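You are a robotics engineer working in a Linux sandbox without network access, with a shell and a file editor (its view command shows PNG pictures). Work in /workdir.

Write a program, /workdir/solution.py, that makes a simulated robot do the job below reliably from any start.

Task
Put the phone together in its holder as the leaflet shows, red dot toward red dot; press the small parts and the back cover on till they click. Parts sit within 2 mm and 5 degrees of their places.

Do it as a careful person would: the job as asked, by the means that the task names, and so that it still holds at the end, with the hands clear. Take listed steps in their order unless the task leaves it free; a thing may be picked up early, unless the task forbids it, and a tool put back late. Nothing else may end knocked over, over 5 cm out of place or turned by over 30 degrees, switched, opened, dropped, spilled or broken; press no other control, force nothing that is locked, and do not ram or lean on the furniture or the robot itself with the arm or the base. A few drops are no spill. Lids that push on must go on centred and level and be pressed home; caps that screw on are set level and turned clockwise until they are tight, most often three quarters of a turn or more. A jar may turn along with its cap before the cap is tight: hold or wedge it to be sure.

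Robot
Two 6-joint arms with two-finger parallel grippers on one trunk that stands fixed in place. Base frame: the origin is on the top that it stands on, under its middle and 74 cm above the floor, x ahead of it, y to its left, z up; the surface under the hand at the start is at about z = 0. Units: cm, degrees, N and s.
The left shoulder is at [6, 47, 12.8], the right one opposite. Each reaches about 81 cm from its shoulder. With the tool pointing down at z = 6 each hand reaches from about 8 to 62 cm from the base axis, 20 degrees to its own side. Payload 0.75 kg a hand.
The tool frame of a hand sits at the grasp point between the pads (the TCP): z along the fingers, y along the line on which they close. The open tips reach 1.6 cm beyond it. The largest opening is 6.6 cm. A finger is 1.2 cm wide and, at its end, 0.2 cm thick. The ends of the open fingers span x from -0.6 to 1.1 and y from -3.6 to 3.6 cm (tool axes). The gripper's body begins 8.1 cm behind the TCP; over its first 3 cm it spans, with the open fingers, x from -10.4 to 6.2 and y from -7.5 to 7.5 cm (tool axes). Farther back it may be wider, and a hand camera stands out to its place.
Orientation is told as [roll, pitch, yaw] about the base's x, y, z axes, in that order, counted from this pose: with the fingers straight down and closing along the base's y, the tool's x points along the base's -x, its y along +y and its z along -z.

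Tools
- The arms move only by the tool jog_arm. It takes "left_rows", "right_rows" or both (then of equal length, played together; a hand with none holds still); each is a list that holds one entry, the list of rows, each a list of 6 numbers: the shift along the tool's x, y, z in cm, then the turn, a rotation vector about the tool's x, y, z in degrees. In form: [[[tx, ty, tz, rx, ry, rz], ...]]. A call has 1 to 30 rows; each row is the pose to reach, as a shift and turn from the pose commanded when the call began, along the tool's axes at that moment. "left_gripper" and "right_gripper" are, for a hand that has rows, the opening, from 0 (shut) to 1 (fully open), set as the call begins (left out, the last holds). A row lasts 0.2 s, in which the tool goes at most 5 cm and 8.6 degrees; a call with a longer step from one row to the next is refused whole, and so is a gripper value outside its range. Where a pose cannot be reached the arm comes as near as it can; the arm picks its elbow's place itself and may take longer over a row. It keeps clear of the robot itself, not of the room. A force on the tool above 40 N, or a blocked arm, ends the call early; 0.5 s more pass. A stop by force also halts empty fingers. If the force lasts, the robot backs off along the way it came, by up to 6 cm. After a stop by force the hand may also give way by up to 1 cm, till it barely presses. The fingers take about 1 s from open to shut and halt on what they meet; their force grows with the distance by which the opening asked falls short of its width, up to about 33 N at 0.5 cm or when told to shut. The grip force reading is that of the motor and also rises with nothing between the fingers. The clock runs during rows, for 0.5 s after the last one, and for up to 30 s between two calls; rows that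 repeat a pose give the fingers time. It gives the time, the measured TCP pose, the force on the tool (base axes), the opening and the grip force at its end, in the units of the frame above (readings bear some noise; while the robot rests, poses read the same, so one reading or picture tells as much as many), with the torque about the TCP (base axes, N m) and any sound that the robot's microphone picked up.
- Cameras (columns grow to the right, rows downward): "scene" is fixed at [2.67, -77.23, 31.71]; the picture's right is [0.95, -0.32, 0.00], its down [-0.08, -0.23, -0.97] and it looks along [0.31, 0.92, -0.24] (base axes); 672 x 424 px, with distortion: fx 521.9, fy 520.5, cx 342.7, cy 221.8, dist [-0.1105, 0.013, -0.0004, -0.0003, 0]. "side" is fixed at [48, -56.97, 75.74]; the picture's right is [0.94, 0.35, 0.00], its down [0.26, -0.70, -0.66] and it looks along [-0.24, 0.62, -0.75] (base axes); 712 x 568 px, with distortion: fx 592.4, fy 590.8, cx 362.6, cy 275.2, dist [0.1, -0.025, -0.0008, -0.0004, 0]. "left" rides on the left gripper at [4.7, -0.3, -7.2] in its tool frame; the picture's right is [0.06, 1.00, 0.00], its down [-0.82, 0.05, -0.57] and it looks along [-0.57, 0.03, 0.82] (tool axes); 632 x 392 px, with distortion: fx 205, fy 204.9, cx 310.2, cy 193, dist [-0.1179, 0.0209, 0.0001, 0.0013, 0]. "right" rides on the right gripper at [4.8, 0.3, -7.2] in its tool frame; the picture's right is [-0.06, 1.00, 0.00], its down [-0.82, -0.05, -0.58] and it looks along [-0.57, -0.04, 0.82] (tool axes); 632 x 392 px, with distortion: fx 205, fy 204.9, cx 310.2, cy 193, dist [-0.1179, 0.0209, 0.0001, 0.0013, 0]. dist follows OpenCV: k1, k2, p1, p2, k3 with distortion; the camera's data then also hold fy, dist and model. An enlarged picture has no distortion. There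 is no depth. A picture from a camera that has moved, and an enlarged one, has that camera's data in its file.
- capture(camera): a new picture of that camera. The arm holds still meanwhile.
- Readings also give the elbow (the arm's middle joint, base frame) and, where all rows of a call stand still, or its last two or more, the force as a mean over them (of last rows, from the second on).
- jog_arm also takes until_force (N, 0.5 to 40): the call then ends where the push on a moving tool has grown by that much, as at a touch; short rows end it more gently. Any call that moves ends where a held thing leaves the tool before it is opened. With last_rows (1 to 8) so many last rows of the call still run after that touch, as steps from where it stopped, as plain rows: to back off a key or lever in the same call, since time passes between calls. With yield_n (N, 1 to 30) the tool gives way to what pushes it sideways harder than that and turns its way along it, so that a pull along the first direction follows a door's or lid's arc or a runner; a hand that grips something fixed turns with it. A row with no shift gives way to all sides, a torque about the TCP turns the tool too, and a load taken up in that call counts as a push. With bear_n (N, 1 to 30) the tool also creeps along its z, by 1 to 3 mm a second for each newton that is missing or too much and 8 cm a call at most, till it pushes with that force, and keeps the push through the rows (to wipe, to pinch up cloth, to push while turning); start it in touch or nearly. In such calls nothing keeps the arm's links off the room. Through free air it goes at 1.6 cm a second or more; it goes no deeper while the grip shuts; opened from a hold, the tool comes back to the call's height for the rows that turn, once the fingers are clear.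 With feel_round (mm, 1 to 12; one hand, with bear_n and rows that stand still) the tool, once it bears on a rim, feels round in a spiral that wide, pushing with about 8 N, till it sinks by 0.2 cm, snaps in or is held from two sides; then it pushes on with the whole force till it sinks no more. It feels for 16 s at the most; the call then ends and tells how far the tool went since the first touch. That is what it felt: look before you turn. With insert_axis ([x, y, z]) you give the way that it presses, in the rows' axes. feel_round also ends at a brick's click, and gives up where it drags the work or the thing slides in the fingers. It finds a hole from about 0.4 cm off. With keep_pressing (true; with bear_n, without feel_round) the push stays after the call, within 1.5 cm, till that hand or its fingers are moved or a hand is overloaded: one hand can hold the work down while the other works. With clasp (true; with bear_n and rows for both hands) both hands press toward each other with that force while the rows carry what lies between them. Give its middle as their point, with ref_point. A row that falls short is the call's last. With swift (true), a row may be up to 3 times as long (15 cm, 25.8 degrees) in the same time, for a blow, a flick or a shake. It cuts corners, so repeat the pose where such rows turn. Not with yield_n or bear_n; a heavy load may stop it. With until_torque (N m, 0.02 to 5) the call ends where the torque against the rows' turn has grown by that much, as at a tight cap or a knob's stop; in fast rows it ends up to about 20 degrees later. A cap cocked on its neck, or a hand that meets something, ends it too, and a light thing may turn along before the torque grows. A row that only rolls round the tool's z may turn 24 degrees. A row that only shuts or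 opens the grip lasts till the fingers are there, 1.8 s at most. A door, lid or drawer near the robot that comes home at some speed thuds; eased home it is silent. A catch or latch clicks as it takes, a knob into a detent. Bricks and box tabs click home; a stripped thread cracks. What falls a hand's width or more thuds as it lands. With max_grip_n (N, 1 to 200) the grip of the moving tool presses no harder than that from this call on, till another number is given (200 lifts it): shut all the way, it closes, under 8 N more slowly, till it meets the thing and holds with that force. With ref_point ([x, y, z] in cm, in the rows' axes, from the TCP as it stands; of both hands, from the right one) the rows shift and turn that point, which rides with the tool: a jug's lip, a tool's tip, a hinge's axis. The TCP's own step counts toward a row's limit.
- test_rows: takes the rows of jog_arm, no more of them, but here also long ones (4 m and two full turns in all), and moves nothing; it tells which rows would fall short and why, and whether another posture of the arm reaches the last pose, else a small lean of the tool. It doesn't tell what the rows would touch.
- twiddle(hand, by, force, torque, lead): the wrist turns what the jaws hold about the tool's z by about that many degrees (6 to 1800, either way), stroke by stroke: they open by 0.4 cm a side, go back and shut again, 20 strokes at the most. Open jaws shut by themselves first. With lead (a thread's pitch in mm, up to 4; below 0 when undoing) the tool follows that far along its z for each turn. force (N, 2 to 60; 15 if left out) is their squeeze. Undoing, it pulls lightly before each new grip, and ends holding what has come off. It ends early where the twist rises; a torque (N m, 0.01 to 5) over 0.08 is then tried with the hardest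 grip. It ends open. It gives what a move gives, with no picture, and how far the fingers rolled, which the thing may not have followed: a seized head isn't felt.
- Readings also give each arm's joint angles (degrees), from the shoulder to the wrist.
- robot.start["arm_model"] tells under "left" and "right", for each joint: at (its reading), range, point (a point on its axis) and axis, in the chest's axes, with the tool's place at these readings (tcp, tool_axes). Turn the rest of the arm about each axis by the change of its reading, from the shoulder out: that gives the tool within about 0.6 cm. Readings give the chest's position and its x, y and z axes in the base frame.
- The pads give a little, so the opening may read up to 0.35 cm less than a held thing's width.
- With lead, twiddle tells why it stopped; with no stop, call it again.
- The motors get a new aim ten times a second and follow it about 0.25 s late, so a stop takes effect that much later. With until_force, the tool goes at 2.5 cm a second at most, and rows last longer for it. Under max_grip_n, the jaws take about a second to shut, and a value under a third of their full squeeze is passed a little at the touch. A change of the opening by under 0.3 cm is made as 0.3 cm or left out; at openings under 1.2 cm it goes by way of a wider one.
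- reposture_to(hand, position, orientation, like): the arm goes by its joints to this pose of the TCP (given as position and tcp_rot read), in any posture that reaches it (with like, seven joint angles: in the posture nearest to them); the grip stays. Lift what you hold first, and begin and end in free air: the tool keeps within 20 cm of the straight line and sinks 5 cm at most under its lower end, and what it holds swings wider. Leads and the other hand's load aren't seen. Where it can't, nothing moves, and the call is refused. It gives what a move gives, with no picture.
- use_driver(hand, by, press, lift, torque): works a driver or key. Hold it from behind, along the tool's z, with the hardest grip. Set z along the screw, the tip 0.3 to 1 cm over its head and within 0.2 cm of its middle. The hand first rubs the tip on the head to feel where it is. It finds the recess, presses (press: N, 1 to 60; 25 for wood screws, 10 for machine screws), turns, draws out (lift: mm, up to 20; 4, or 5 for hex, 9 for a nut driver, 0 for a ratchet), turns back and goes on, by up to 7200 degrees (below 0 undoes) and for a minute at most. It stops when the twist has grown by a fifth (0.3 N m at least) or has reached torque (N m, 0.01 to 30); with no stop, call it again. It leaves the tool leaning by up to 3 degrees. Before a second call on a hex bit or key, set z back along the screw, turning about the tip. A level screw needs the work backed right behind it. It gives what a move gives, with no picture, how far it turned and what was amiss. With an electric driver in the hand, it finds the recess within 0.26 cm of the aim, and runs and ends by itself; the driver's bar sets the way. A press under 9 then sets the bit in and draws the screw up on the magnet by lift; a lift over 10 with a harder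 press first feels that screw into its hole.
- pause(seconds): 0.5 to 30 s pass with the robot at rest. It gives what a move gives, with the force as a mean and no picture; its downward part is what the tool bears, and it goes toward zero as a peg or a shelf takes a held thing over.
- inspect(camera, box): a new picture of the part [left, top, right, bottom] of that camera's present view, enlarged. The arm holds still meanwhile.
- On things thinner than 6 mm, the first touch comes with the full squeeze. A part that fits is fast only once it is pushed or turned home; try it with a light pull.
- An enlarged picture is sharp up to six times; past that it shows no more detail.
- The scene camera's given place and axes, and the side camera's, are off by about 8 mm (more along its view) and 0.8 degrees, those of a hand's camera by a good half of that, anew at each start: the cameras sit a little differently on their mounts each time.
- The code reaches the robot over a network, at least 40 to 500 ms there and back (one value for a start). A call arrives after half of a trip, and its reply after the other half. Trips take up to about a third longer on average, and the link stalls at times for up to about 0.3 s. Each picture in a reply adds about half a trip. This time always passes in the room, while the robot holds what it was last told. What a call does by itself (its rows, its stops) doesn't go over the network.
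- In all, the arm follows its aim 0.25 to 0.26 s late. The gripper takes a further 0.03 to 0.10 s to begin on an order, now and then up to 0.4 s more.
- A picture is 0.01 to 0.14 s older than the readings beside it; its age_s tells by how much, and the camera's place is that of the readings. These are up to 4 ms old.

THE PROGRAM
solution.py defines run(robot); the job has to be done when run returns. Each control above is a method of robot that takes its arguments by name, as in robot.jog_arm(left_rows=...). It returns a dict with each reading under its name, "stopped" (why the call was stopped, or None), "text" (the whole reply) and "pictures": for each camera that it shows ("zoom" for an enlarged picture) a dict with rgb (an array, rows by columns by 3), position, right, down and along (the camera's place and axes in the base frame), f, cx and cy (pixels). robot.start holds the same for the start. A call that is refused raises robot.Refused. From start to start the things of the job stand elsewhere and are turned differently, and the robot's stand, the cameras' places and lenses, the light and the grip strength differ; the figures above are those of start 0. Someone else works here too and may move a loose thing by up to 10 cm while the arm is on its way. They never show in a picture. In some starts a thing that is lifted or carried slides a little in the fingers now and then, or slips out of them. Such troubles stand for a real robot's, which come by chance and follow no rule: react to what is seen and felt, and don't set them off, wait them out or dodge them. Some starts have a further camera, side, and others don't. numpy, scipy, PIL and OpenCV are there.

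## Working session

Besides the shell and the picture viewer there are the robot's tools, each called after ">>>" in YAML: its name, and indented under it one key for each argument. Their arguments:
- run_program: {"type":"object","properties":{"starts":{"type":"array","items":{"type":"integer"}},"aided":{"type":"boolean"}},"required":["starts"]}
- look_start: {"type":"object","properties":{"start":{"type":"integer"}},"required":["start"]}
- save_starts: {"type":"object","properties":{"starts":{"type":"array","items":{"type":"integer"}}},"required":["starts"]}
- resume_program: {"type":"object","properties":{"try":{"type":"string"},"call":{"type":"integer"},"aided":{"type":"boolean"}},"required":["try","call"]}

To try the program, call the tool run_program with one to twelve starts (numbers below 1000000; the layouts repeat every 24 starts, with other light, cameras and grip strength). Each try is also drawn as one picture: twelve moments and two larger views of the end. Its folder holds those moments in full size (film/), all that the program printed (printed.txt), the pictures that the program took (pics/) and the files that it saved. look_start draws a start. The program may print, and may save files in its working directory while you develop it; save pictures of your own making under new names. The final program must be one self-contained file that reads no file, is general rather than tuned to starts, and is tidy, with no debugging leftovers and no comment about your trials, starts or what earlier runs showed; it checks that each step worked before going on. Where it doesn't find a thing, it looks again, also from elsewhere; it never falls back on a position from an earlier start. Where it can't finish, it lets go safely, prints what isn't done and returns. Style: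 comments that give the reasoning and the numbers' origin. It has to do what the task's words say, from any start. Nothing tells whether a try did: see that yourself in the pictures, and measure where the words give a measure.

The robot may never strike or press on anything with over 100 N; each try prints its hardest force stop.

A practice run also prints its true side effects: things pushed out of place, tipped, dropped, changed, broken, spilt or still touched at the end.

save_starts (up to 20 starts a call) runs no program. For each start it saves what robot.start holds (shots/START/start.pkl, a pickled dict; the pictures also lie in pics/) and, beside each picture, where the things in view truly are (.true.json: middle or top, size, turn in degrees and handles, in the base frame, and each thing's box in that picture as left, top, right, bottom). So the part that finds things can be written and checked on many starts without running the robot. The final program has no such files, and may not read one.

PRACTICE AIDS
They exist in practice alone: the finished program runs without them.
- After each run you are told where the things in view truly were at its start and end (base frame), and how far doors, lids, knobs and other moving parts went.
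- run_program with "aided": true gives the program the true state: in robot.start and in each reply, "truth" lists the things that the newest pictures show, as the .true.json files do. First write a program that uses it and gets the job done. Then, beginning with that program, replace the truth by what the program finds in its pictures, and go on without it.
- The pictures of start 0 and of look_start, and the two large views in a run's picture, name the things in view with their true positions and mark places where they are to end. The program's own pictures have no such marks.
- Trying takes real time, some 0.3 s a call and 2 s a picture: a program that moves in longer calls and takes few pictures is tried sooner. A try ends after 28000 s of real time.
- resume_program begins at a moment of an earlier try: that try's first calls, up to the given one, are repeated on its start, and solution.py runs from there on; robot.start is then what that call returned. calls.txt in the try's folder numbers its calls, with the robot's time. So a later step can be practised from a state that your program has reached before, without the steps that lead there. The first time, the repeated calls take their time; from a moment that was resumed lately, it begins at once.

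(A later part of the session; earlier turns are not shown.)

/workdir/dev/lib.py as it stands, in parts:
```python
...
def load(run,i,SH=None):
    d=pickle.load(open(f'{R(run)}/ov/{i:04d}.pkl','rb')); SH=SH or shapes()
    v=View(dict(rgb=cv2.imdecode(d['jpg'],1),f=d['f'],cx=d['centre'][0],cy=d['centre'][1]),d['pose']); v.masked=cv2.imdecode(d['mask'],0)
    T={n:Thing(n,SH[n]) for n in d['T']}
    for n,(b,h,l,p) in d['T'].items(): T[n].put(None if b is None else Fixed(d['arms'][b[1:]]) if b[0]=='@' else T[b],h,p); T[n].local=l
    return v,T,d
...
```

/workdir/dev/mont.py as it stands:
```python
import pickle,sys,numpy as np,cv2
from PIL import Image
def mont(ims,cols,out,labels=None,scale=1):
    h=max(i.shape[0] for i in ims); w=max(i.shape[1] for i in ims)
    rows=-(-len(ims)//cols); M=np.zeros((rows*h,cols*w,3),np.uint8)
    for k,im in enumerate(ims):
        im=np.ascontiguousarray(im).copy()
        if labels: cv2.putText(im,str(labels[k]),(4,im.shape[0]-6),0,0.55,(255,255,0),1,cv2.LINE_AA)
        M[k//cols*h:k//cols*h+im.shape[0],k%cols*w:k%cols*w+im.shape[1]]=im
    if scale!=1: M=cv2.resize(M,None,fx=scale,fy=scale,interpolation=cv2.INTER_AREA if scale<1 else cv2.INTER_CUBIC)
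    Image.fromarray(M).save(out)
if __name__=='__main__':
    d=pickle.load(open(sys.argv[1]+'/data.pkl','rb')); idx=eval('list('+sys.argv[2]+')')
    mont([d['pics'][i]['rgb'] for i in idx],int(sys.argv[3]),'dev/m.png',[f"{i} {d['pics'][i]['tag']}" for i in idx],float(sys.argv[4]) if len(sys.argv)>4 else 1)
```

```bash
cd /workdir; cat shots/0/pics/000_side.true.json | python3 -c "
import json,sys
d=json.load(sys.stdin)
print(type(d))
for t in (d if isinstance(d,list) else d.get('things',d)): print(t)
"
```

```text
<class 'dict'>
{'name': 'phone frame', 'centre': [28.1, 29.3, 1.8], 'size': [14.0, 6.4, 0.8], 'yaw': -79.0, 'tilt': 0, 'foot_top_z': [1.4, 2.3], 'box': [411, 168, 448, 220]}
{'name': 'main board', 'centre': [36.6, 37.7, 1.5], 'size': [4.3, 5.9, 0.3], 'yaw': -79.0, 'tilt': 0, 'foot_top_z': [1.4, 1.7], 'box': [467, 171, 497, 187]}
{'name': 'charging board', 'centre': [33.8, -10.2, 1.6], 'size': [2.1, 5.9, 0.4], 'yaw': -84.0, 'tilt': 0, 'foot_top_z': [1.4, 1.8], 'box': [369, 356, 410, 375]}
{'name': 'phone battery', 'centre': [25.6, -30.5, 1.6], 'size': [6.5, 5.9, 0.4], 'yaw': -84.0, 'tilt': 0, 'foot_top_z': [1.4, 1.8], 'box': [248, 441, 309, 501]}
{'name': 'large camera', 'centre': [38.1, 30.3, 1.6], 'size': [1.6, 1.6, 0.4], 'yaw': -79.0, 'tilt': 0, 'foot_top_z': [1.4, 1.8], 'box': [476, 199, 485, 207]}
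{'name': 'small camera', 'centre': [39.1, 24.8, 1.6], 'size': [1.3, 1.3, 0.4], 'yaw': -79.0, 'tilt': 0, 'foot_top_z': [1.4, 1.8], 'box': [475, 219, 483, 226]}
{'name': 'loudspeaker', 'centre': [32.0, -15.8, 1.6], 'size': [1.6, 1.5, 0.4], 'yaw': -84.0, 'tilt': 0, 'foot_top_z': [1.4, 1.8], 'box': [359, 385, 372, 398]}
{'name': 'vibration motor', 'centre': [36.8, -15.3, 1.6], 'size': [1.6, 1.0, 0.3], 'yaw': -84.0, 'tilt': 0, 'foot_top_z': [1.4, 1.7], 'box': [393, 393, 403, 405]}
{'name': 'board shield', 'centre': [37.8, -25.9, 1.4], 'size': [3.2, 2.2, 0.3], 'yaw': -84.0, 'tilt': 0, 'foot_top_z': [1.3, 1.5], 'box': [368, 456, 390, 485]}
{'name': 'connector strip', 'centre': [33.0, -26.3, 1.3], 'size': [8.7, 1.0, 0.3], 'yaw': -84.0, 'tilt': 0, 'foot_top_z': [1.2, 1.5], 'box': [331, 430, 357, 495]}
{'name': 'back cover', 'centre': [24.2, -16.8, 1.5], 'size': [14.0, 6.4, 0.3], 'yaw': -84.0, 'tilt': 0, 'foot_top_z': [1.3, 1.6], 'box': [277, 339, 346, 428]}
{'name': 'blue parts board', 'centre': [30.3, -21.4, 0.7], 'size': [27.0, 20.0, 1.4], 'yaw': -84.0, 'tilt': 0, 'foot_top_z': [0.0, 1.4], 'box': [235, 335, 429, 546]}
{'name': 'blue parts board', 'centre': [33.2, 30.4, 0.7], 'size': [21.0, 20.0, 1.4], 'yaw': -79.0, 'tilt': 0, 'foot_top_z': [0.0, 1.4], 'box': [407, 162, 508, 247]}
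{'name': 'leaflet', 'centre': [62.0, 4.0, 13.3], 'size': [42.0, 19.3, 26.5], 'yaw': -87.0, 'tilt': 0, 'foot_top_z': [0.0, 26.5], 'box': [511, 133, 730, 508]}
```

View /workdir/dev/leaf.png

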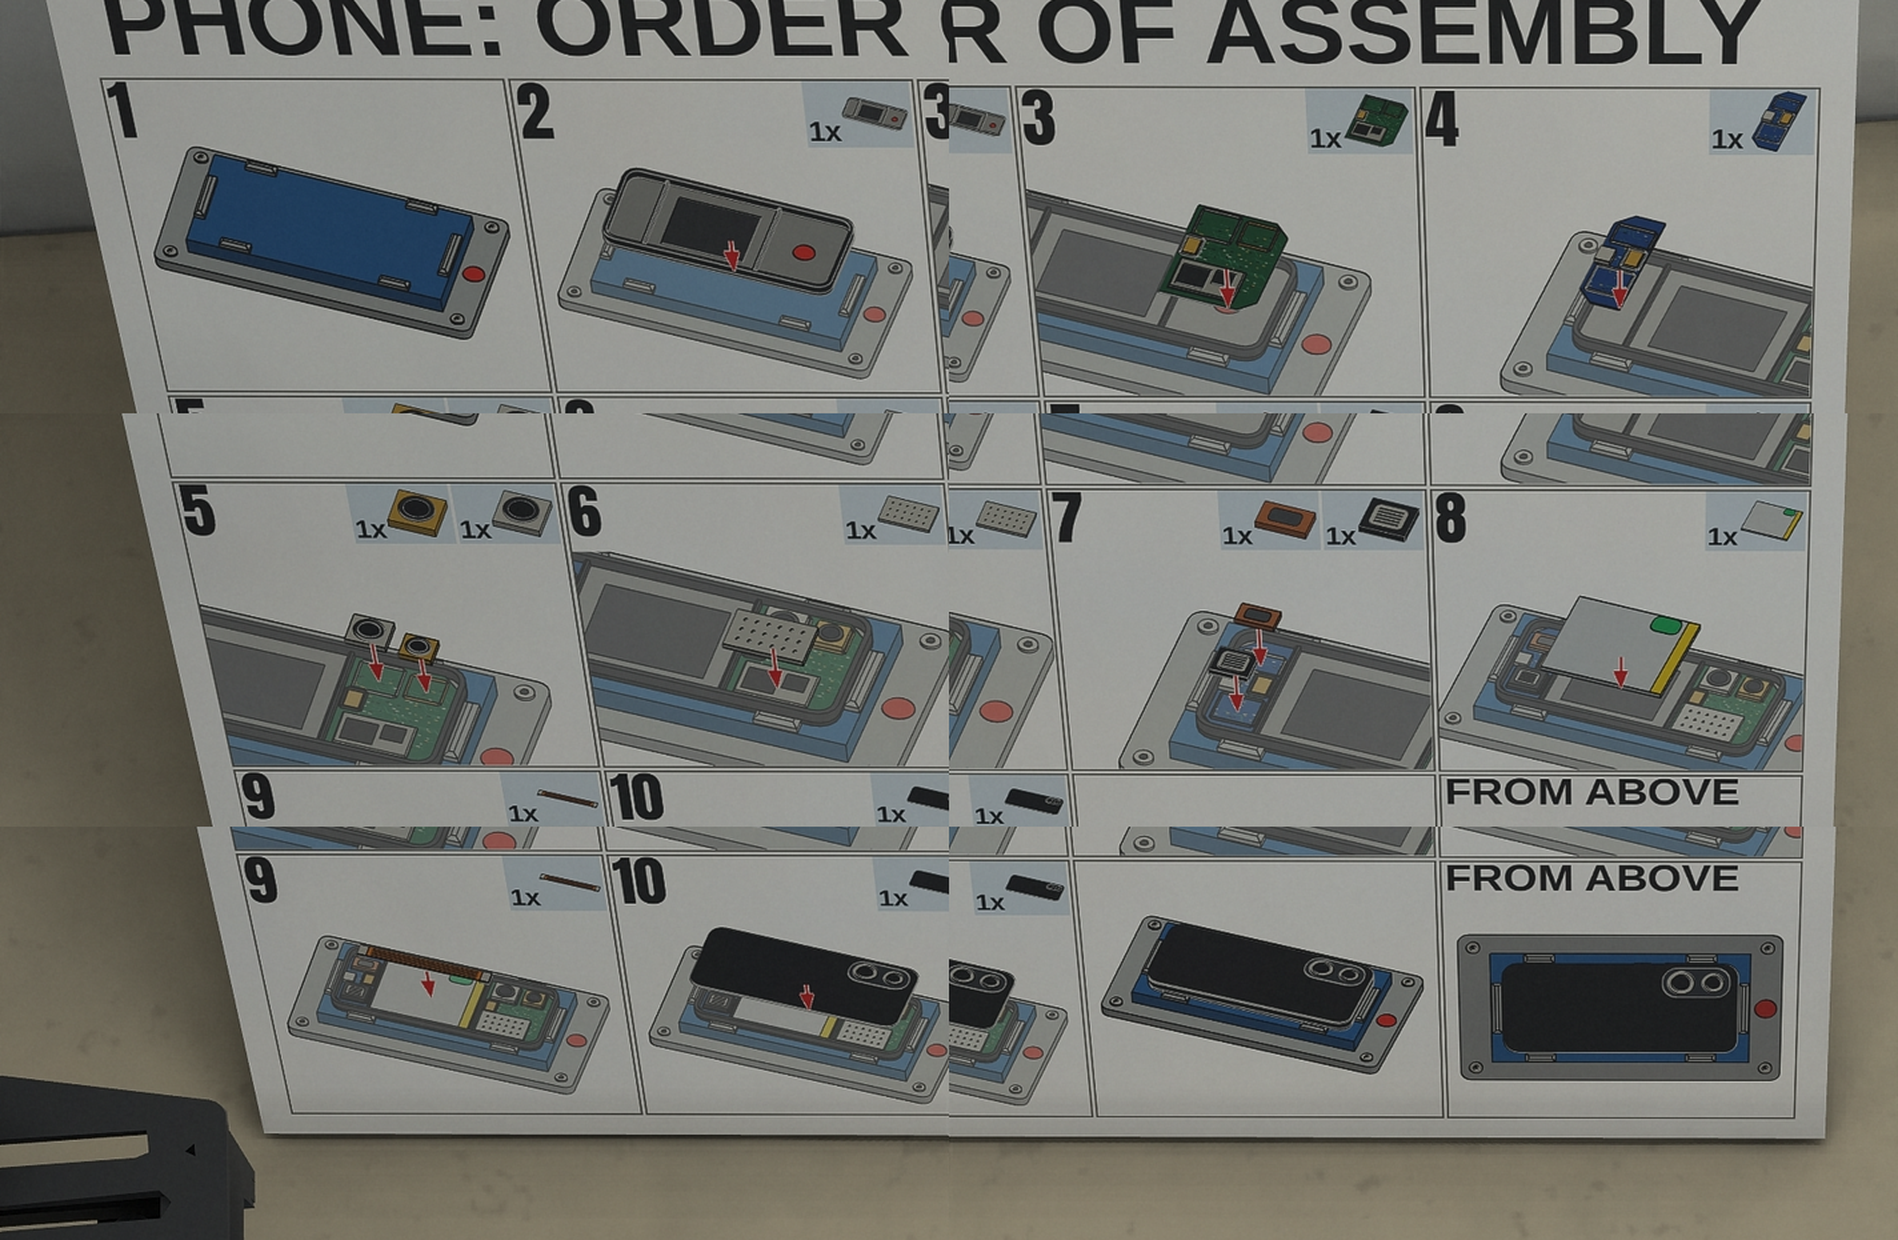

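View /workdir/start0/pics/000_side.png

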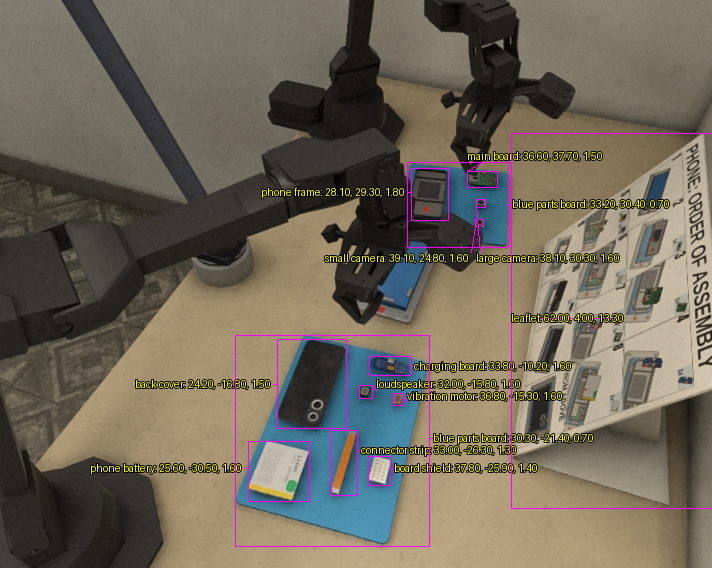

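```bash
cd /workdir; ls runs/083_start0 runs/063_start0; cat runs/083_start0/printed.txt | head -40; cat runs/083_start0/log.txt | grep -v trace | tail -70
```

```text
runs/063_start0:
calls.txt
cp_1034.pkl
cp_1070.pkl
cp_1102.pkl
cp_1155.pkl
cp_1157.pkl
cp_908.pkl
cp_946.pkl
film
film.png
log.txt
ov
pics
printed.txt
solution.py

runs/083_start0:
calls.txt
cp_327.pkl
film
film.png
log.txt
ov
pics
printed.txt
solution.py
[273 439s]   measure connector strip in hand 5 share 0.97 off [ 0.01 -0.    0.   -0.08  0.26 -0.07] local [-0.35 -0.01 -0.32]
[273 439s]   look right holder 6 share 0.94 shift [-0.03  0.3  -0.13] turn [-0.83 -1.57  2.94] z 2.87 | fram 0.98 [-3  0  0] | main 0.93 [4 0 1]
[317 492s]   settle True 44 calls [0.03 0.04 0.26] {'lane': 0.03} z 2.79 miss [-0.   -0.01 -0.01] [ 0.   0.1 -0.1] F [0.7, 0.7, -0.6]
[319 493s]   measure connector strip in hand 7 share 0.95 off [ 0.01  0.   -0.   -0.07  0.04 -0.09] local [-0.36 -0.01 -0.32]
[319 493s]   look right holder 8 share 0.92 shift [-0.03  0.31 -0.15] turn [-0.82 -1.56  2.94] z 2.77 | fram 0.98 [-2  0  0] | main 0.88 [ 2 -3  0]
[319 493s]   settle True 0 calls [0.03 0.04 0.26] {'lane': 0.03} z 2.79 miss [-0.02 -0.   -0.02] [ 0.   0.3 -0.1] F [0.6, 1.1, -0.5]
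[320 493s]   measure connector strip in hand 9 share 0.95 off [ 0.01  0.   -0.   -0.07  0.07 -0.08] local [-0.36 -0.01 -0.32]
[320 493s]   look right holder 10 share 0.94 shift [-0.03  0.31 -0.14] turn [-0.82 -1.56  2.94] z 2.77 | fram 0.98 [-2  0  0] | main 0.91 [ 2 -4  0]
[320 493s]   settle True 0 calls [0.03 0.06 0.26] {'lane': 0.03} z 2.79 miss [-0.02  0.   -0.02] [ 0.   0.3 -0.1] F [0.6, 1.1, -0.5]
[321 495s]   grip (1.46,) {} 1.48 0.0
[323 496s]   look right holder 11 share 0.97 shift [-0.04  0.3  -0.14] turn [-0.84 -1.53  2.9 ] z 2.94 | fram 0.99 [-2  0  0] | main 0.93 [ 3 -3  0] | conn 1.00 [ 2  0 -1]
[325 500s]   grip (6.6,) {} 6.61 0.1
[327 502s]   look right holder 12 share 0.95 shift [-0.05  0.32 -0.12] turn [-0.73 -1.36  2.86] z 4.90 | fram 0.98 [-3  0  0] | main 0.92 [ 3 -3  1] | conn 1.00 [ 2  0 -1]
[327 502s]   measure connector strip in frame 13 share 1.00 off [ 0.02 -0.    0.02  0.14  0.32 -0.06] local [-1.08  0.29  0.76]
[327 502s] placed 1.0
[327 502s] == checkpoint 327 laid cpu 1
[335 516s]   locate left holder True 14 share 0.85 shift [ 0.41  0.24 -0.51] turn [ 1.43 -3.74 -2.41]
[338 519s]   look left holder 15 share 0.88 shift [ 0.42  0.15 -0.53] turn [ 1.69 -3.75 -2.8 ] z 3.91 | fram 0.97 [ 1  1 -1] | main 0.73 [ 3 -3 -1] | conn 0.98 [ 2  0 -1]
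[339 524s]   grip (0,) {'max_grip_n': 15} 0.0 19.0
[341 526s]   settle True 2 calls [0.1  0.15] {} z 3.27 miss [-0.01 -0.02  0.08] [ 0.2 -0.1 -0.3] F [1.1, -0.1, 1.8]
[343 527s]   look left holder 16 share 0.86 shift [ 0.41  0.16 -0.53] turn [ 1.71 -3.74 -2.83] z 3.32 | fram 0.93 [ 0  1 -1] | main 0.36 [ 1 -2  3] | conn 0.99 [ 2  0 -1]
[350 544s]   settle True 7 calls [0.04 0.06] {'lane': 0.05} z 2.87 miss [0.02 0.03 0.01] [0.  0.2 0.1] F [-1.0, 2.0, -0.1]
[352 546s] shot free 17 [29.34  5.82  2.89] [-1.6, 2.1, 0.2]
[353 548s]   f 0.5 [2.88 0.29 0.82 0.03 0.29 0.  ] [-0.4, -0.1, 1.3] None
[354 549s]   f 1 [ 2.9   0.3   0.81  0.03  0.19 -0.  ] [0.9, -0.4, 2.5] None
[356 550s] shot f1.0 18 [29.33  5.87  2.8 ] [0.7, -0.6, 2.7]
[357 552s]   f 2 [2.89 0.3  0.79 0.03 0.29 0.  ] [0.6, -1.3, 4.0] None
[358 554s]   f 3 [ 2.9   0.3   0.69  0.13  0.09 -0.01] [1.8, -3.0, 6.6] None
[360 555s] shot f3.0 19 [29.33  5.88  2.7 ] [2.0, -4.0, 6.7]
[361 557s]   f 4 [ 2.85  0.27  0.7   0.03  0.19 -0.  ] [0.5, -0.6, 4.5] None
[362 558s]   f 5.5 [ 2.85  0.27  0.7   0.03  0.19 -0.  ] [-0.8, 0.7, 4.8] None
[363 560s]   f 7 [ 2.86  0.27  0.69  0.03  0.19 -0.  ] [0.2, -0.4, 9.0] None
[365 561s] shot f7.0 20 [29.3   5.91  2.69] [0.1, 0.3, 8.9]
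[366 563s]   f 10 [2.87 0.27 0.68 0.03 0.29 0.  ] [-1.4, 1.1, 10.6] None
[367 564s]   f 14 [ 2.86  0.27  0.67  0.03  0.39 -0.09] [-1.2, 1.9, 15.0] None
[368 566s]   f 18 [ 2.87  0.27  0.66 -0.07  0.49 -0.08] [-0.9, 1.9, 18.4] None
[369 567s]   f 24 [ 2.87  0.27  0.65  0.03  0.39 -0.09] [0.5, -1.1, 25.6] None
[371 569s] shot f24.0 21 [29.3   5.9   2.65] [0.0, -1.2, 25.0]
[372 570s]   f 30 [ 2.87  0.27  0.64  0.13  0.5  -0.18] [-2.2, 0.4, 31.1] None
[373 572s]   f 34 [ 2.87  0.26  0.63  0.13  0.5  -0.18] [-1.4, -0.3, 33.9] None
[376 577s]   grip (6.6,) {} 6.57 0.0
[378 578s]   look left holder 22 share 0.89 shift [ 0.42  0.12 -0.54] turn [ 1.78 -3.68 -2.8 ] z 4.59 | fram 0.98 [-1  0 -1] | main 0.72 [-4 -4 -1] | conn 0.99 [ -6  -4 -15]
[378 578s]   measure connector strip in frame 23 share 0.99 off [-0.06 -0.04  0.01  0.24  0.34 -1.54] local [-1.16  0.26  0.75]
[382 583s]   locate left holder True 24 share 0.81 shift [ 0.32  0.17 -0.46] turn [ 1.96 -3.55 -2.81]
[385 586s]   look left holder 25 share 0.87 shift [ 0.3   0.2  -0.47] turn [ 2.06 -3.44 -2.99] z 4.08 | fram 0.94 [-2  0  0] | main 0.61 [-4 -4 -3] | conn 0.97 [-10  -4 -16]
[386 591s]   grip (0,) {'max_grip_n': 15} 0.0 19.9
[388 593s]   settle True 2 calls [0.1  0.15] {} z 3.27 miss [0.02 0.01 0.02] [ 0.1  0.1 -0. ] F [1.0, -1.6, 0.5]
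[390 594s]   look left holder 26 share 0.97 shift [ 0.27  0.2  -0.48] turn [ 2.08 -3.44 -3.04] z 3.29 | fram 0.99 [-2  0  0] | main 0.00 [0 0 0] | conn 1.00 [-10  -4 -16]
[399 608s]   settle True 9 calls [0.04 0.06] {'lane': 0.05} z 2.87 miss [ 0.03 -0.01 -0.03] [0.  0.1 0. ] F [-0.1, -0.1, 0.0]
[401 609s] shot free 27 [29.17  9.91  2.85] [-1.1, -0.3, -0.6]
[402 611s]   f 0.5 [-1.14  0.33  0.82  0.1   0.07 -1.63] [2.2, -1.3, 0.6] None
[403 613s]   f 1 [-1.17  0.31  0.79  0.11  0.17 -1.62] [0.7, -0.2, 0.7] None
[405 614s] shot f1.0 28 [29.18  9.95  2.79] [-0.1, 0.1, 0.8]
[406 616s]   f 2 [-1.17  0.31  0.72  0.1   0.07 -1.63] [1.2, -1.2, 4.4] None
[407 617s]   f 3 [-1.31  0.22  0.75 -0.09  0.47 -1.61] [-1.1, 1.7, 3.4] None
[409 619s] shot f3.0 29 [29.1  10.07  2.75] [-0.5, 1.2, 3.2]
[410 620s]   f 4 [-1.3   0.21  0.74 -0.09  0.47 -1.61] [0.2, 0.5, 4.6] None
[411 622s]   f 5.5 [-1.26  0.24  0.72  0.01  0.37 -1.61] [0.1, -0.3, 7.6] None
[412 624s]   f 7 [-1.25  0.24  0.72  0.01  0.37 -1.61] [-0.2, 0.0, 9.7] None
[414 625s] shot f7.0 30 [29.14 10.02  2.72] [-1.0, 0.2, 10.4]
[415 626s]   f 10 [-1.25  0.24  0.72  0.01  0.37 -1.61] [-1.1, 1.9, 11.2] None
[416 628s]   f 14 [-1.25  0.23  0.68  0.01  0.37 -1.61] [-0.3, 0.9, 16.1] None
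[417 630s]   f 18 [-1.25  0.23  0.67  0.01  0.37 -1.61] [-1.4, 0.9, 19.3] None
[418 631s]   f 24 [-1.24  0.24  0.64  0.11  0.37 -1.71] [-0.3, 0.4, 24.5] None
[420 632s] shot f24.0 31 [29.14 10.    2.64] [-0.5, -0.9, 26.3]
[421 634s]   f 30 [-1.24  0.26  0.63  0.11  0.37 -1.71] [-0.4, -1.0, 29.6] None
[422 636s]   f 34 [-1.21  0.24  0.64  0.1   0.38 -1.81] [-0.6, -0.2, 35.3] None
[425 641s]   grip (6.6,) {} 6.61 0.1
[427 642s]   look left holder 32 share 0.87 shift [ 0.28  0.19 -0.48] turn [ 2.02 -3.42 -2.98] z 4.66 | fram 0.93 [-2  1  0] | main 0.64 [-3 -4 -2] | conn 0.98 [-8 -7 -9]
[427 642s]   measure connector strip in frame 33 share 0.98 off [-0.08 -0.07  0.03  0.25 -0.37 -0.9 ] local [-1.17  0.23  0.77]
```

```bash
cd /workdir/runs; for r in 063 064 065 066 067 068 069 070 071 072 073 074 075 076 077; do echo "=== $r"; sed -n '/^def run(robot)/,$p' ${r}_start0/solution.py | cut -c1-220 | head -24; done | head -230
```

```text
=== 063
def run(robot):
    job=begin(robot)
    if RESUME is None: job.prepare()
    todo=[s for s in STEPS[:LAST] if getattr(job.things[s.name].site,'name','')!='holder']
    try:
      for step in todo:
        a=job.arms[step.board]
        if job.things[step.name].base is not a:
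            checkpoint(job,'pick '+step.name)
            if step.width>6: job.rehearse(a,step)
            note('picked',job.pick(a,step))
        checkpoint(job,'place '+step.name); note('placed',job.place(a,step))
        for spot in step.presses: checkpoint(job,'press '+step.name); note('pressed',job.press(a,step,spot))
    finally: checkpoint(job,'end')
LAST=11
=== 064
def run(robot):
    job=begin(robot); a=job.arms['right']
    try:
        note('pressed',job.press(a,STEPS[9],STEPS[9].presses[0]))
        step=STEPS[10]
        checkpoint(job,'pick '+step.name); job.rehearse(a,step); note('picked',job.pick(a,step))
        checkpoint(job,'place '+step.name); note('placed',job.place(a,step))
        for spot in step.presses: checkpoint(job,'press '+step.name); note('pressed',job.press(a,step,spot))
    finally: checkpoint(job,'end')
=== 065
def run(robot):
    job=begin(robot); a=job.arms['right']
    try:
        for spot in ((0,0,0.025),(4.06,0,0.04),(-4.06,0,0.04),(2,0,0.025),(-2,0,0.025)):
            r=job.press(a,STEPS[9],spot); note('pressed',spot,r); checkpoint(job,'x')
    finally: checkpoint(job,'end')
=== 066
def run(robot):
    job=begin(robot); h=job.holder; F=job.things['frame'].pose; part=job.things['connector strip']
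    for side,x,yaw in (('right',4.06,180),('left',-4.06,0)):
        a=job.arms[side]
        job.approach(a,h,F@pose(x,0,4,yaw),FULL_OPENING)
        for dx,z,lean,turn in ((1,3.5,15,0),(2,3.5,35,0),(2,3.5,48,0),(2,3.5,40,30),(2,3.5,40,-30),(1,3.5,10,80*a.sign),(1,3.5,35,80*a.sign)):
            goal=part.pose@pose(x,0,0,yaw+turn)@pose(-dx,0,z-0.7)@twist([0,0,0,0,-lean,0])
            try:
                a.travel(goal,1.5); job.locate(a,h); v=job.look(a,h,part)
                v=a.picture(rectangle(part.pose@pose(x),1,1)); record(v,job.on(h),[],'close')
            except Trouble as e: note('TROUBLE',e)
        a.travel(F@pose(x,0,5,yaw)); job.park(a)
=== 067
def run(robot):
    job=begin(robot); h=job.holder; F=job.things['frame'].pose; part=job.things['connector strip']; step=STEPS[9]
    a,b=job.arms['right'],job.arms['left']
    part.put(job.things['frame'],pose(-1.03,0.276,0.79),HOME)
    job.approach(b,h,F@pose(-4.06,0,4,0),FULL_OPENING)
    b.travel(part.pose@pose(-4.06)@pose(-1,0,2.8)@twist([0,0,0,0,-15,0]),1.5); job.locate(b,h)
    b.travel(part.pose@pose(-4.06)@pose(-2,0,2.8)@twist([0,0,0,0,-35,0]),1.5); job.locate(b,h)
    b.travel(part.pose@pose(-4.06)@pose(-4,0,3.3)@twist([0,0,0,0,-48,0]),1.5); job.locate(b,h); job.look(b,h,part)
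    def shots(tag):
        for arm,x in ((a,4.06),(b,-4.06)): note('shot',tag,record(arm.picture(rectangle(part.pose@pose(x),1,1)),job.on(h),[],tag),a.pose[:3,3],a.reading('contact_force'))
    for spot in ((0,0,0.025),(0,-1.5,0.62-0.79)):
        hand=job.hand_on(a,step,spot,0,0)
        a.travel(pose(z=3)@part.pose@hand,2); a.aim(a.command); job.locate(a,h); a.travel(pose(z=1.2)@part.pose@hand,1); job.look(a,h,part)
        goal=part.pose@hand; a.grip(0,max_grip_n=15); a.settle(pose(z=0.5)@goal,0.1,0.15); a.settle(pose(z=0.1)@goal,0.07,0.08,lane=0.1)
        shots('free'); joints=a.joints; share=-np.degrees(a.chain.forward(joints)[1][2])/100/STIFFNESS
        for f in (1,2,3,4,6,8,11,15,20,25,30,35,38):
            st=a.play([a.chain.forward(a.lead(joints,f*share))[0]]*3)
            low=apply(inv(F)@a.pose,[[.6,0,0],[-.6,0,0]]); note('  f',f,low[low[:,2].argmin()].round(3),a.reading('contact_force'),st)
            if f in (4,15,35): shots('f%d'%f)
            if st: break
        a.travel(pose(z=2)@goal,0.7); a.grip(FULL_OPENING); shots('after')
=== 068
def run(robot):
    job=begin(robot); h=job.holder; F=job.things['frame'].pose; part=job.things['connector strip']; step=STEPS[9]
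    a,b=job.arms['right'],job.arms['left']
    part.put(job.things['frame'],pose(-1.03,0.276,0.79),HOME)
    job.approach(b,h,F@pose(-4.06,0,4,0),FULL_OPENING)
    for turn,dx,z,lean in ((0,1,3,10),(40,1,3,15),(70,2,3,25),(70,4,3,35),(70,6,2.5,40)):
        b.travel(part.pose@pose(-1,0,0,turn)@pose(-dx,0,z)@twist([0,0,0,0,-lean,0]),1.5); job.locate(b,h)
    job.look(b,h,part)
    def shots(tag):
        for arm in (a,b): note('shot',tag,record(arm.picture(part.corners(0.6)),job.on(h),[],tag),a.pose[:3,3],a.reading('contact_force'))
    for spot in ((0,0,0.025),(4.06,0,0.025),(2,0,0.025)):
        hand=job.hand_on(a,step,spot,0,0)
        a.travel(pose(z=3)@part.pose@hand,2); a.aim(a.command); job.locate(a,h); a.travel(pose(z=1.2)@part.pose@hand,1); job.look(a,h,part)
        goal=part.pose@hand; a.grip(0,max_grip_n=15); a.settle(pose(z=0.5)@goal,0.1,0.15); a.settle(pose(z=0.1)@goal,0.07,0.08,lane=0.1)
        shots('free'); joints=a.joints; share=-np.degrees(a.chain.forward(joints)[1][2])/100/STIFFNESS
        for f in (0.5,1,2,4,8,15,25,35):
            st=a.play([a.chain.forward(a.lead(joints,f*share))[0]]*3)
            low=apply(inv(F)@a.pose,[[.6,0,0],[-.6,0,0]]); note('  f',f,low[low[:,2].argmin()].round(3),a.reading('contact_force'),st)
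            if f in (1,4,15,35): shots('f%d'%f)
            if st: break
        a.travel(pose(z=2)@goal,0.7); a.grip(FULL_OPENING); shots('after')
=== 069
def run(robot):
    job=begin(robot); h=job.holder; part=job.things['connector strip']; step=STEPS[9]
    a,b=job.arms['right'],job.arms['left']
    note('picked',job.pick(a,step)); checkpoint(job,'in hand')
    note('placed',job.place(a,step)); checkpoint(job,'laid')
    note('pressed',job.press(a,step,(0,0,0.025))); checkpoint(job,'end')
=== 070
def run(robot):
    job=begin(robot); h=job.holder; part=job.things['connector strip']; step=STEPS[9]; F=job.things['frame'].pose
    a,b=job.arms['right'],job.arms['left']
    for x,run_up in ((3.3,0),(3.3,0.01),(3.3,1.2),(0,1.2),(3.3,2.5),(-4.4,1.2)):
        hand=job.hand_on(a,step,(x,0,0.025),0,0)
        a.travel(pose(z=3)@part.pose@hand,2); a.aim(a.command); job.locate(a,h); a.travel(pose(z=1.2)@part.pose@hand,1); job.look(a,h,part)
        goal=part.pose@hand; a.grip(0,max_grip_n=15); a.settle(pose(z=0.5)@goal,0.1,0.15); a.settle(pose(z=0.15)@goal,0.07,0.08,lane=0.1)
        if not run_up: a.push(np.arange(4,34,3))
        else:
            joints=a.joints; share=-np.degrees(a.chain.forward(joints)[1][2])/100/STIFFNESS
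            down=a.chain.forward(a.lead(joints,22*share))[0]
            if run_up>0.1: a.travel(pose(z=run_up)@goal,1)
            st=a.play([down]*3)
            low=apply(inv(F)@a.pose,[[.6,0,0],[-.6,0,0]]); note('  fast',x,run_up,low[low[:,2].argmin()].round(3),a.reading('contact_force'),st)
            a.play([a.chain.forward(a.lead(joints,s*22*share))[0] for s in (.6,.3,0)])
        a.travel(pose(z=2)@goal,0.7); a.grip(FULL_OPENING); job.measure([job.look(a,h,part)],part,LET_GO)
        if job.link.clicks: break
    checkpoint(job,'end')
=== 071
def run(robot):
    job=begin(robot); h=job.holder; part=job.things['connector strip']; step=STEPS[9]; F=job.things['frame'].pose
    a,b=job.arms['right'],job.arms['left']
    for x,run_up in ((3.3,1.0),(0,1.0),(-4.0,1.0),(3.8,1.0),(0,2.5)):
        hand=job.hand_on(a,step,(x,0,0.025),0,0)
        a.travel(pose(z=3)@part.pose@hand,2); a.aim(a.command); job.locate(a,h); a.travel(pose(z=1.2)@part.pose@hand,1); job.look(a,h,part)
        goal=part.pose@hand; a.grip(0,max_grip_n=15); a.settle(pose(z=0.5)@goal,0.1,0.15); a.settle(pose(z=0.15)@goal,0.07,0.08,lane=0.1)
        if not run_up: a.push(np.arange(4,34,3))
        else:
            joints=a.joints; share=-np.degrees(a.chain.forward(joints)[1][2])/100/STIFFNESS
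            down=a.chain.forward(a.lead(joints,22*share))[0]
            if run_up>0.1: a.travel(pose(z=run_up)@goal,1)
            st=a.play([down]*3,swift=True)
            low=apply(inv(F)@a.pose,[[.6,0,0],[-.6,0,0]]); note('  fast',x,run_up,low[low[:,2].argmin()].round(3),a.reading('contact_force'),st)
            a.play([a.chain.forward(a.lead(joints,s*22*share))[0] for s in (.6,.3,0)])
        a.travel(pose(z=2)@goal,0.7); a.grip(FULL_OPENING); job.measure([job.look(a,h,part)],part,LET_GO)
        if job.link.clicks: break
    checkpoint(job,'end')
=== 072
def run(robot):
    job=begin(robot); h=job.holder; part=job.things['connector strip']; step=STEPS[9]; F=job.things['frame'].pose
    a,b=job.arms['right'],job.arms['left']
    for x,mode in ((3.6,'hard'),(3.6,'bear'),(3.6,'feel'),(0,'feel')):
        hand=job.hand_on(a,step,(x,0,0.025),0,0)
        a.travel(pose(z=3)@part.pose@hand,2); a.aim(a.command); job.locate(a,h); a.travel(pose(z=1.2)@part.pose@hand,1); job.look(a,h,part)
        goal=part.pose@hand; a.grip(0,max_grip_n=15); a.settle(pose(z=0.5)@goal,0.1,0.15); a.settle(pose(z=0.12)@goal,0.07,0.08,lane=0.1)
        if mode=='hard': a.push([1,2,3,4,6,10,15,20,25,30,34,38,42,46,50,55])
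        else:
            ax=(inv(a.read@inv(TIPS))[:3,:3]@[0,0,-1]).tolist()
            k=dict(bear_n=30) if mode=='bear' else dict(bear_n=25,feel_round=1.5,insert_axis=ax)
            st=a.play([a.command]*(30 if mode=='bear' else 3),**k)
            low=apply(inv(F)@a.pose,[[.6,0,0],[-.6,0,0]]); note('  mode',mode,x,low[low[:,2].argmin()].round(3),a.reading('contact_force'),st)
        a.aim(a.read); a.travel(pose(z=2)@goal,0.7); a.grip(FULL_OPENING); job.measure([job.look(a,h,part)],part,LET_GO)
        if job.link.clicks: break
    checkpoint(job,'end')
=== 073
def run(robot):
    job=begin(robot); h=job.holder; part=job.things['connector strip']; step=STEPS[9]
    a,b=job.arms['right'],job.arms['left']; step.place=(-1.06,0.28,0.66,180)
    note('picked',job.pick(a,step)); checkpoint(job,'in hand')
    note('placed',job.place(a,step)); checkpoint(job,'laid')
    for x in (0,-3.6,3.6):
        note('pressed',job.press(a,step,(x,0,0.025))); checkpoint(job,'end')
        if job.link.clicks: break
=== 074
def run(robot):
    job=begin(robot); h=job.holder; F=job.things['frame'].pose; part=job.things['loudspeaker']; step=STEPS[7]
    a,b=job.arms['right'],job.arms['left']
    job.approach(b,h,F@pose(-12,0,4,0),FULL_OPENING)
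    for turn,dx,z,lean in ((0,5,3,10),(30,5,3,20),(45,4,2.5,35)):
        b.travel(part.pose@pose(0,0,0,turn)@pose(-dx,0,z)@twist([0,0,0,0,-lean,0]),1.5); job.locate(b,h)
    job.look(b,h,part)
    def shots(tag):
        for arm in (a,b): note('shot',tag,record(arm.picture(part.corners(1.6)),job.on(h),[],tag),a.pose[:3,3],a.reading('contact_force'))
    hand=job.hand_on(a,step,step.presses[0],0,0)
    a.travel(pose(z=1.2)@part.pose@hand,1); job.look(a,h,part); shots('free')
    goal=part.pose@hand; a.grip(0,max_grip_n=15); a.settle(pose(z=0.5)@goal,0.1,0.15); a.settle(pose(z=0.12)@goal,0.07,0.08,lane=0.1)
    shots('free'); joints=a.joints; share=-np.degrees(a.chain.forward(joints)[1][2])/100/STIFFNESS
    for f in (1,2.5,4,5.5,7,8.5,10,11.5,13,14.5,16,18):
        st=a.play([a.chain.forward(a.lead(joints,f*share))[0]]*3)
        shots('f%.1f'%f)
        if job.link.clicks: break
    a.travel(pose(z=2)@goal,0.7); a.grip(FULL_OPENING); shots('after')
=== 075
def run(robot):
    job=begin(robot); h=job.holder; F=job.things['frame'].pose; part=job.things['shield']; step=STEPS[5]
    a,b=job.arms['right'],job.arms['left']
    job.approach(b,h,F@pose(-7,0,4,0),FULL_OPENING)
    for turn,dx,z,lean in ((0,6,3,10),(30,6,3,20),(50,7,3,30),(60,8,2.5,40)):
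        b.travel(part.pose@pose(-2,1,0,turn)@pose(-dx,0,z)@twist([0,0,0,0,-lean,0]),1.5); job.locate(b,h)
    job.look(b,h,part)
    def shots(tag):
        for arm in (a,b): note('shot',tag,record(arm.picture(part.corners(1.6)),job.on(h),[],tag),a.pose[:3,3],a.reading('contact_force'))
    hand=job.hand_on(a,step,step.presses[0],0,0)
    a.travel(pose(z=1.2)@part.pose@hand,1); job.look(a,h,part); shots('free')
    goal=part.pose@hand; a.grip(0,max_grip_n=15); a.settle(pose(z=0.5)@goal,0.1,0.15); a.settle(pose(z=0.12)@goal,0.07,0.08,lane=0.1)
    shots('free'); joints=a.joints; share=-np.degrees(a.chain.forward(joints)[1][2])/100/STIFFNESS
    for f in (1,2.5,4,5.5,7,8.5,10,11.5,13,14.5,16,18):
        st=a.play([a.chain.forward(a.lead(joints,f*share))[0]]*3)
        shots('f%.1f'%f)
        if job.link.clicks: break
    a.travel(pose(z=2)@goal,0.7); a.grip(FULL_OPENING); shots('after')
=== 076
def run(robot):
    job=begin(robot); h=job.holder; F=job.things['frame'].pose; part=job.things['connector strip']; step=STEPS[9]
    a,b=job.arms['right'],job.arms['left']
    part.put(job.things['frame'],pose(-1.09,0.29,0.73),HOME)
    job.approach(b,h,F@pose(-4.06,0,4,0),FULL_OPENING)
    for turn,dx,z,lean in ((0,1,3,10),(40,1,3,15),(70,2,3,25),(70,4,3,35),(70,6,2.5,40)):
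        b.travel(part.pose@pose(-1,0,0,turn)@pose(-dx,0,z)@twist([0,0,0,0,-lean,0]),1.5); job.locate(b,h)
    job.look(b,h,part)
    def shots(tag):
        for arm in (a,b): note('shot',tag,record(arm.picture(part.corners(0.6)),job.on(h),[],tag),a.pose[:3,3],a.reading('contact_force'))
    for x in (4.06,4.16,3.96):
        hand=pose(x,0,0.038,180)@twist([0,0,0,0,-6,0])@pose(0.6)
        note('hand',hand[:3,3],a.stretch(part.pose@hand),apply(hand,[[.6,0,0],[-.6,0,0]]))
        a.travel(pose(z=3)@part.pose@hand,2); a.aim(a.command); job.locate(a,h); a.travel(pose(z=1.2)@part.pose@hand,1); job.look(a,h,part)
        goal=part.pose@hand; a.grip(0,max_grip_n=15); a.settle(pose(z=0.5)@goal,0.1,0.15); job.look(a,h,part,0.1); a.settle(pose(z=0.08)@goal,0.04,0.06,lane=0.05)
        shots('free'); joints=a.joints; share=-np.degrees(a.chain.forward(joints)[1][2])/100/STIFFNESS
        for f in (0.5,1,2,4,7,10,14,18,24):
            st=a.play([a.chain.forward(a.lead(joints,f*share))[0]]*3)
            low=apply(inv(F)@a.pose,[[.6,0,0],[-.6,0,0]]); note('  f',f,low[low[:,2].argmin()].round(3),a.reading('contact_force'),st)
            shots('f%.1f'%f)
            if st or job.link.clicks: break
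        a.travel(pose(z=2)@goal,0.7); a.grip(FULL_OPENING); shots('after')
        if job.link.clicks: break
=== 077
def run(robot):
    job=begin(robot); h=job.holder; F=job.things['frame'].pose; part=job.things['connector strip']; step=STEPS[9]
    b,a=job.arms['right'],job.arms['left']
    part.put(job.things['frame'],pose(-1.09,0.29,0.73),HOME)
    job.approach(a,h,part.pose@pose(4.06,0,3,0),FULL_OPENING)
    def shots(tag):
```

```bash
cd /workdir/runs; grep -h "push \|REPLY" 052_start0/log.txt 054_start0/log.txt 057_start0/log.txt 058_start0/log.txt 063_start0/log.txt 064_start0/log.txt | cut -c1-330; cat ../dev/b3.py
```

```text
[404 646s]    REPLY jog_arm None ['heard: snap']
[405 647s]      push True from [30.97  5.37  3.09] (-2 8 -23|3) (-3 9 -25|6) (-4 8 -28|10) (-3 3 -38|16) (-4 9 -26|0)
[509 842s]    REPLY jog_arm None ['heard: snap']
[510 843s]      push True from [30.88  3.28  3.04] (-3 10 -20|5) (-2 10 -22|6) (-3 12 -25|9) (-1 9 -33|14) (1 7 -30|0)
[545 916s]    REPLY jog_arm stopped in row 4 (right hand): the held thing left the tool; the commanded pose is now the measured one ['stopped in row 4 (right hand): the held thing left the tool; the commanded pose is now the measured one']
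[615 998s]    REPLY jog_arm None ['heard: snap']
[616 999s]      push True from [27.62  4.45  2.85] (0 0 -18|5) (-2 -5 -19|8) (-3 -5 -22|10) (-5 -6 -25|13) (-5 -2 -32|17) (-12 -12 -7|-1)
[708 1169s]    REPLY jog_arm None ['heard: snap']
[709 1171s]      push True from [30.32 14.83  3.2 ] (-6 -9 -22|6) (-3 -6 -25|10) (-7 -12 -26|12) (-7 -10 -29|13) (-1 -14 -5|0)
[799 1342s]    REPLY jog_arm None ['heard: snap']
[800 1344s]      push True from [27.33 14.69  3.18] (-5 -6 -17|4) (-4 -3 -23|11) (-6 -6 -25|10) (-4 1 -29|13) (0 -13 -22|-1)
[946 1571s]    REPLY jog_arm stopped in row 15 (right hand): the held thing left the tool; the commanded pose is now the measured one ['stopped in row 15 (right hand): the held thing left the tool; the commanded pose is now the measured one']
[972 1605s]    REPLY reposture_to stopped (right hand): the held thing left the tool; the commanded pose is now the measured one ['stopped (right hand): the held thing left the tool; the commanded pose is now the measured one']
[1016 1661s]      push False from [29.31  6.27  2.9 ] (-2 -8 -16|4) (-2 -8 -17|9) (-2 -6 -19|14) (-2 -6 -19|13) (-2 -7 -20|17) (-2 -7 -21|22) (-4 -6 -20|26) (-4 -5 -20|25) (-4 -5 -21|31) (-4 -4 -21|36) (-1 -4 -15|2)
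[1051 1714s]      push False from [29.17 14.35  3.05] (-1 0 -14|9) (-2 0 -14|8) (-3 -1 -16|10) (-4 0 -17|15) (-4 0 -17|19) (-4 0 -17|18) (-5 0 -18|25) (-5 0 -18|26) (-6 0 -19|28) (-6 0 -19|30) (-4 -7 -10|-1)
[1170 1920s]    REPLY jog_arm None ['heard: snap, pop']
[1171 1921s]    REPLY jog_arm None ['heard: pop']
[1171 1921s]      push True from [28.95  9.29  3.36] (-3 -6 -13|4) (-3 -6 -15|8) (-3 -6 -17|14) (-3 -7 -17|14) (-4 -8 -18|16) (-4 -8 -19|19) (-3 -5 -27|21) (-5 -3 -8|0)
[1172 1923s]    REPLY jog_arm None ['heard: snap']
[1066 1726s]      push False from [29.34  6.16  2.96] (-2 -2 -23|9) (-2 -4 -23|7) (-2 -3 -24|11) (-2 -3 -25|13) (-2 -3 -25|16) (-2 -2 -26|20) (-1 -3 -27|22) (-1 -3 -28|25) (-1 -4 -28|29) (-1 -2 -28|33) (-2 -3 -3|-1)
[1098 1774s]      push False from [29.06 14.38  3.2 ] (-7 -13 -24|6) (-6 -12 -27|11) (-7 -12 -27|10) (-7 -12 -28|14) (-8 -12 -29|17) (-7 -9 -31|22) (-6 -8 -31|26) (-6 -6 -32|29) (-6 -6 -33|30) (-6 -7 -33|34) (-7 -14 -21|-0)
[1157 1854s]    REPLY jog_arm stopped in row 9 (right hand): the held thing left the tool; the commanded pose is now the measured one ['stopped in row 9 (right hand): the held thing left the tool; the commanded pose is now the measured one']
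[1063 1728s]      push False from [29.2  10.28  3.08] (-6 -11 -18|3) (-6 -12 -21|6) (-6 -11 -22|11) (-6 -10 -23|16) (-5 -10 -23|17) (-6 -10 -24|18) (-6 -10 -24|22) (-6 -10 -25|29) (-5 -9 -26|30) (-5 -9 -26|31) (-7 -8 -16|0)
[1118 1816s]    REPLY jog_arm stopped in row 4 (right hand): the held thing left the tool; the commanded pose is now the measured one ['stopped in row 4 (right hand): the held thing left the tool; the commanded pose is now the measured one']
from ba import *
from mont import mont
run=sys.argv[1]; ids=eval(sys.argv[2])
ims=[];poses=None;last=None
for i in ids:
    obs=group(run,[i,i+1]); T={t.name:t for t in obs[0][1]}
    for n,t in T.items(): t.sig=(.03,.03,.01,.1,.1,.5) if n not in('holder',) else None
    S=T['connector strip']; S.sig=(.2,.2,.2,5,3,3)
    F=T['frame']; F.local=F.local@pose(z=0.058)
    for n,z in (('main board',.05),('charging board',.05),('battery',.05)): T[n].local=T[n].local@pose(z=z)
    if last is not None: S.local=last
    else: S.local=S.local@pose(z=.1)
    if poses is not None: obs[1][0].pose=poses
    st=adjust(obs,(.4,.3,.2,.15,.12,.1,.07,.05,.04,.03,.03),verbose=False); poses=obs[1][0].pose; last=S.local
    L=inv(F.pose)@S.pose
    d=pickle.load(open(f"{R(run)}/ov/{i:04d}.pkl",'rb'))
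    print(i,d['tag'],untwist(L),'ends',apply(L,[[4.06,0,0],[-4.06,0,0]])[:,2],'share %.2f'%np.vstack([v for k,v in st.items() if k[0]=='connector strip'])[:,1].mean())
    ims.append(overlay(obs[1][0],[S],obs[1][1][:0],d['tag'],8))
mont([ims[k] for k in eval(sys.argv[3])],2,'m.png',None,1.2)
```

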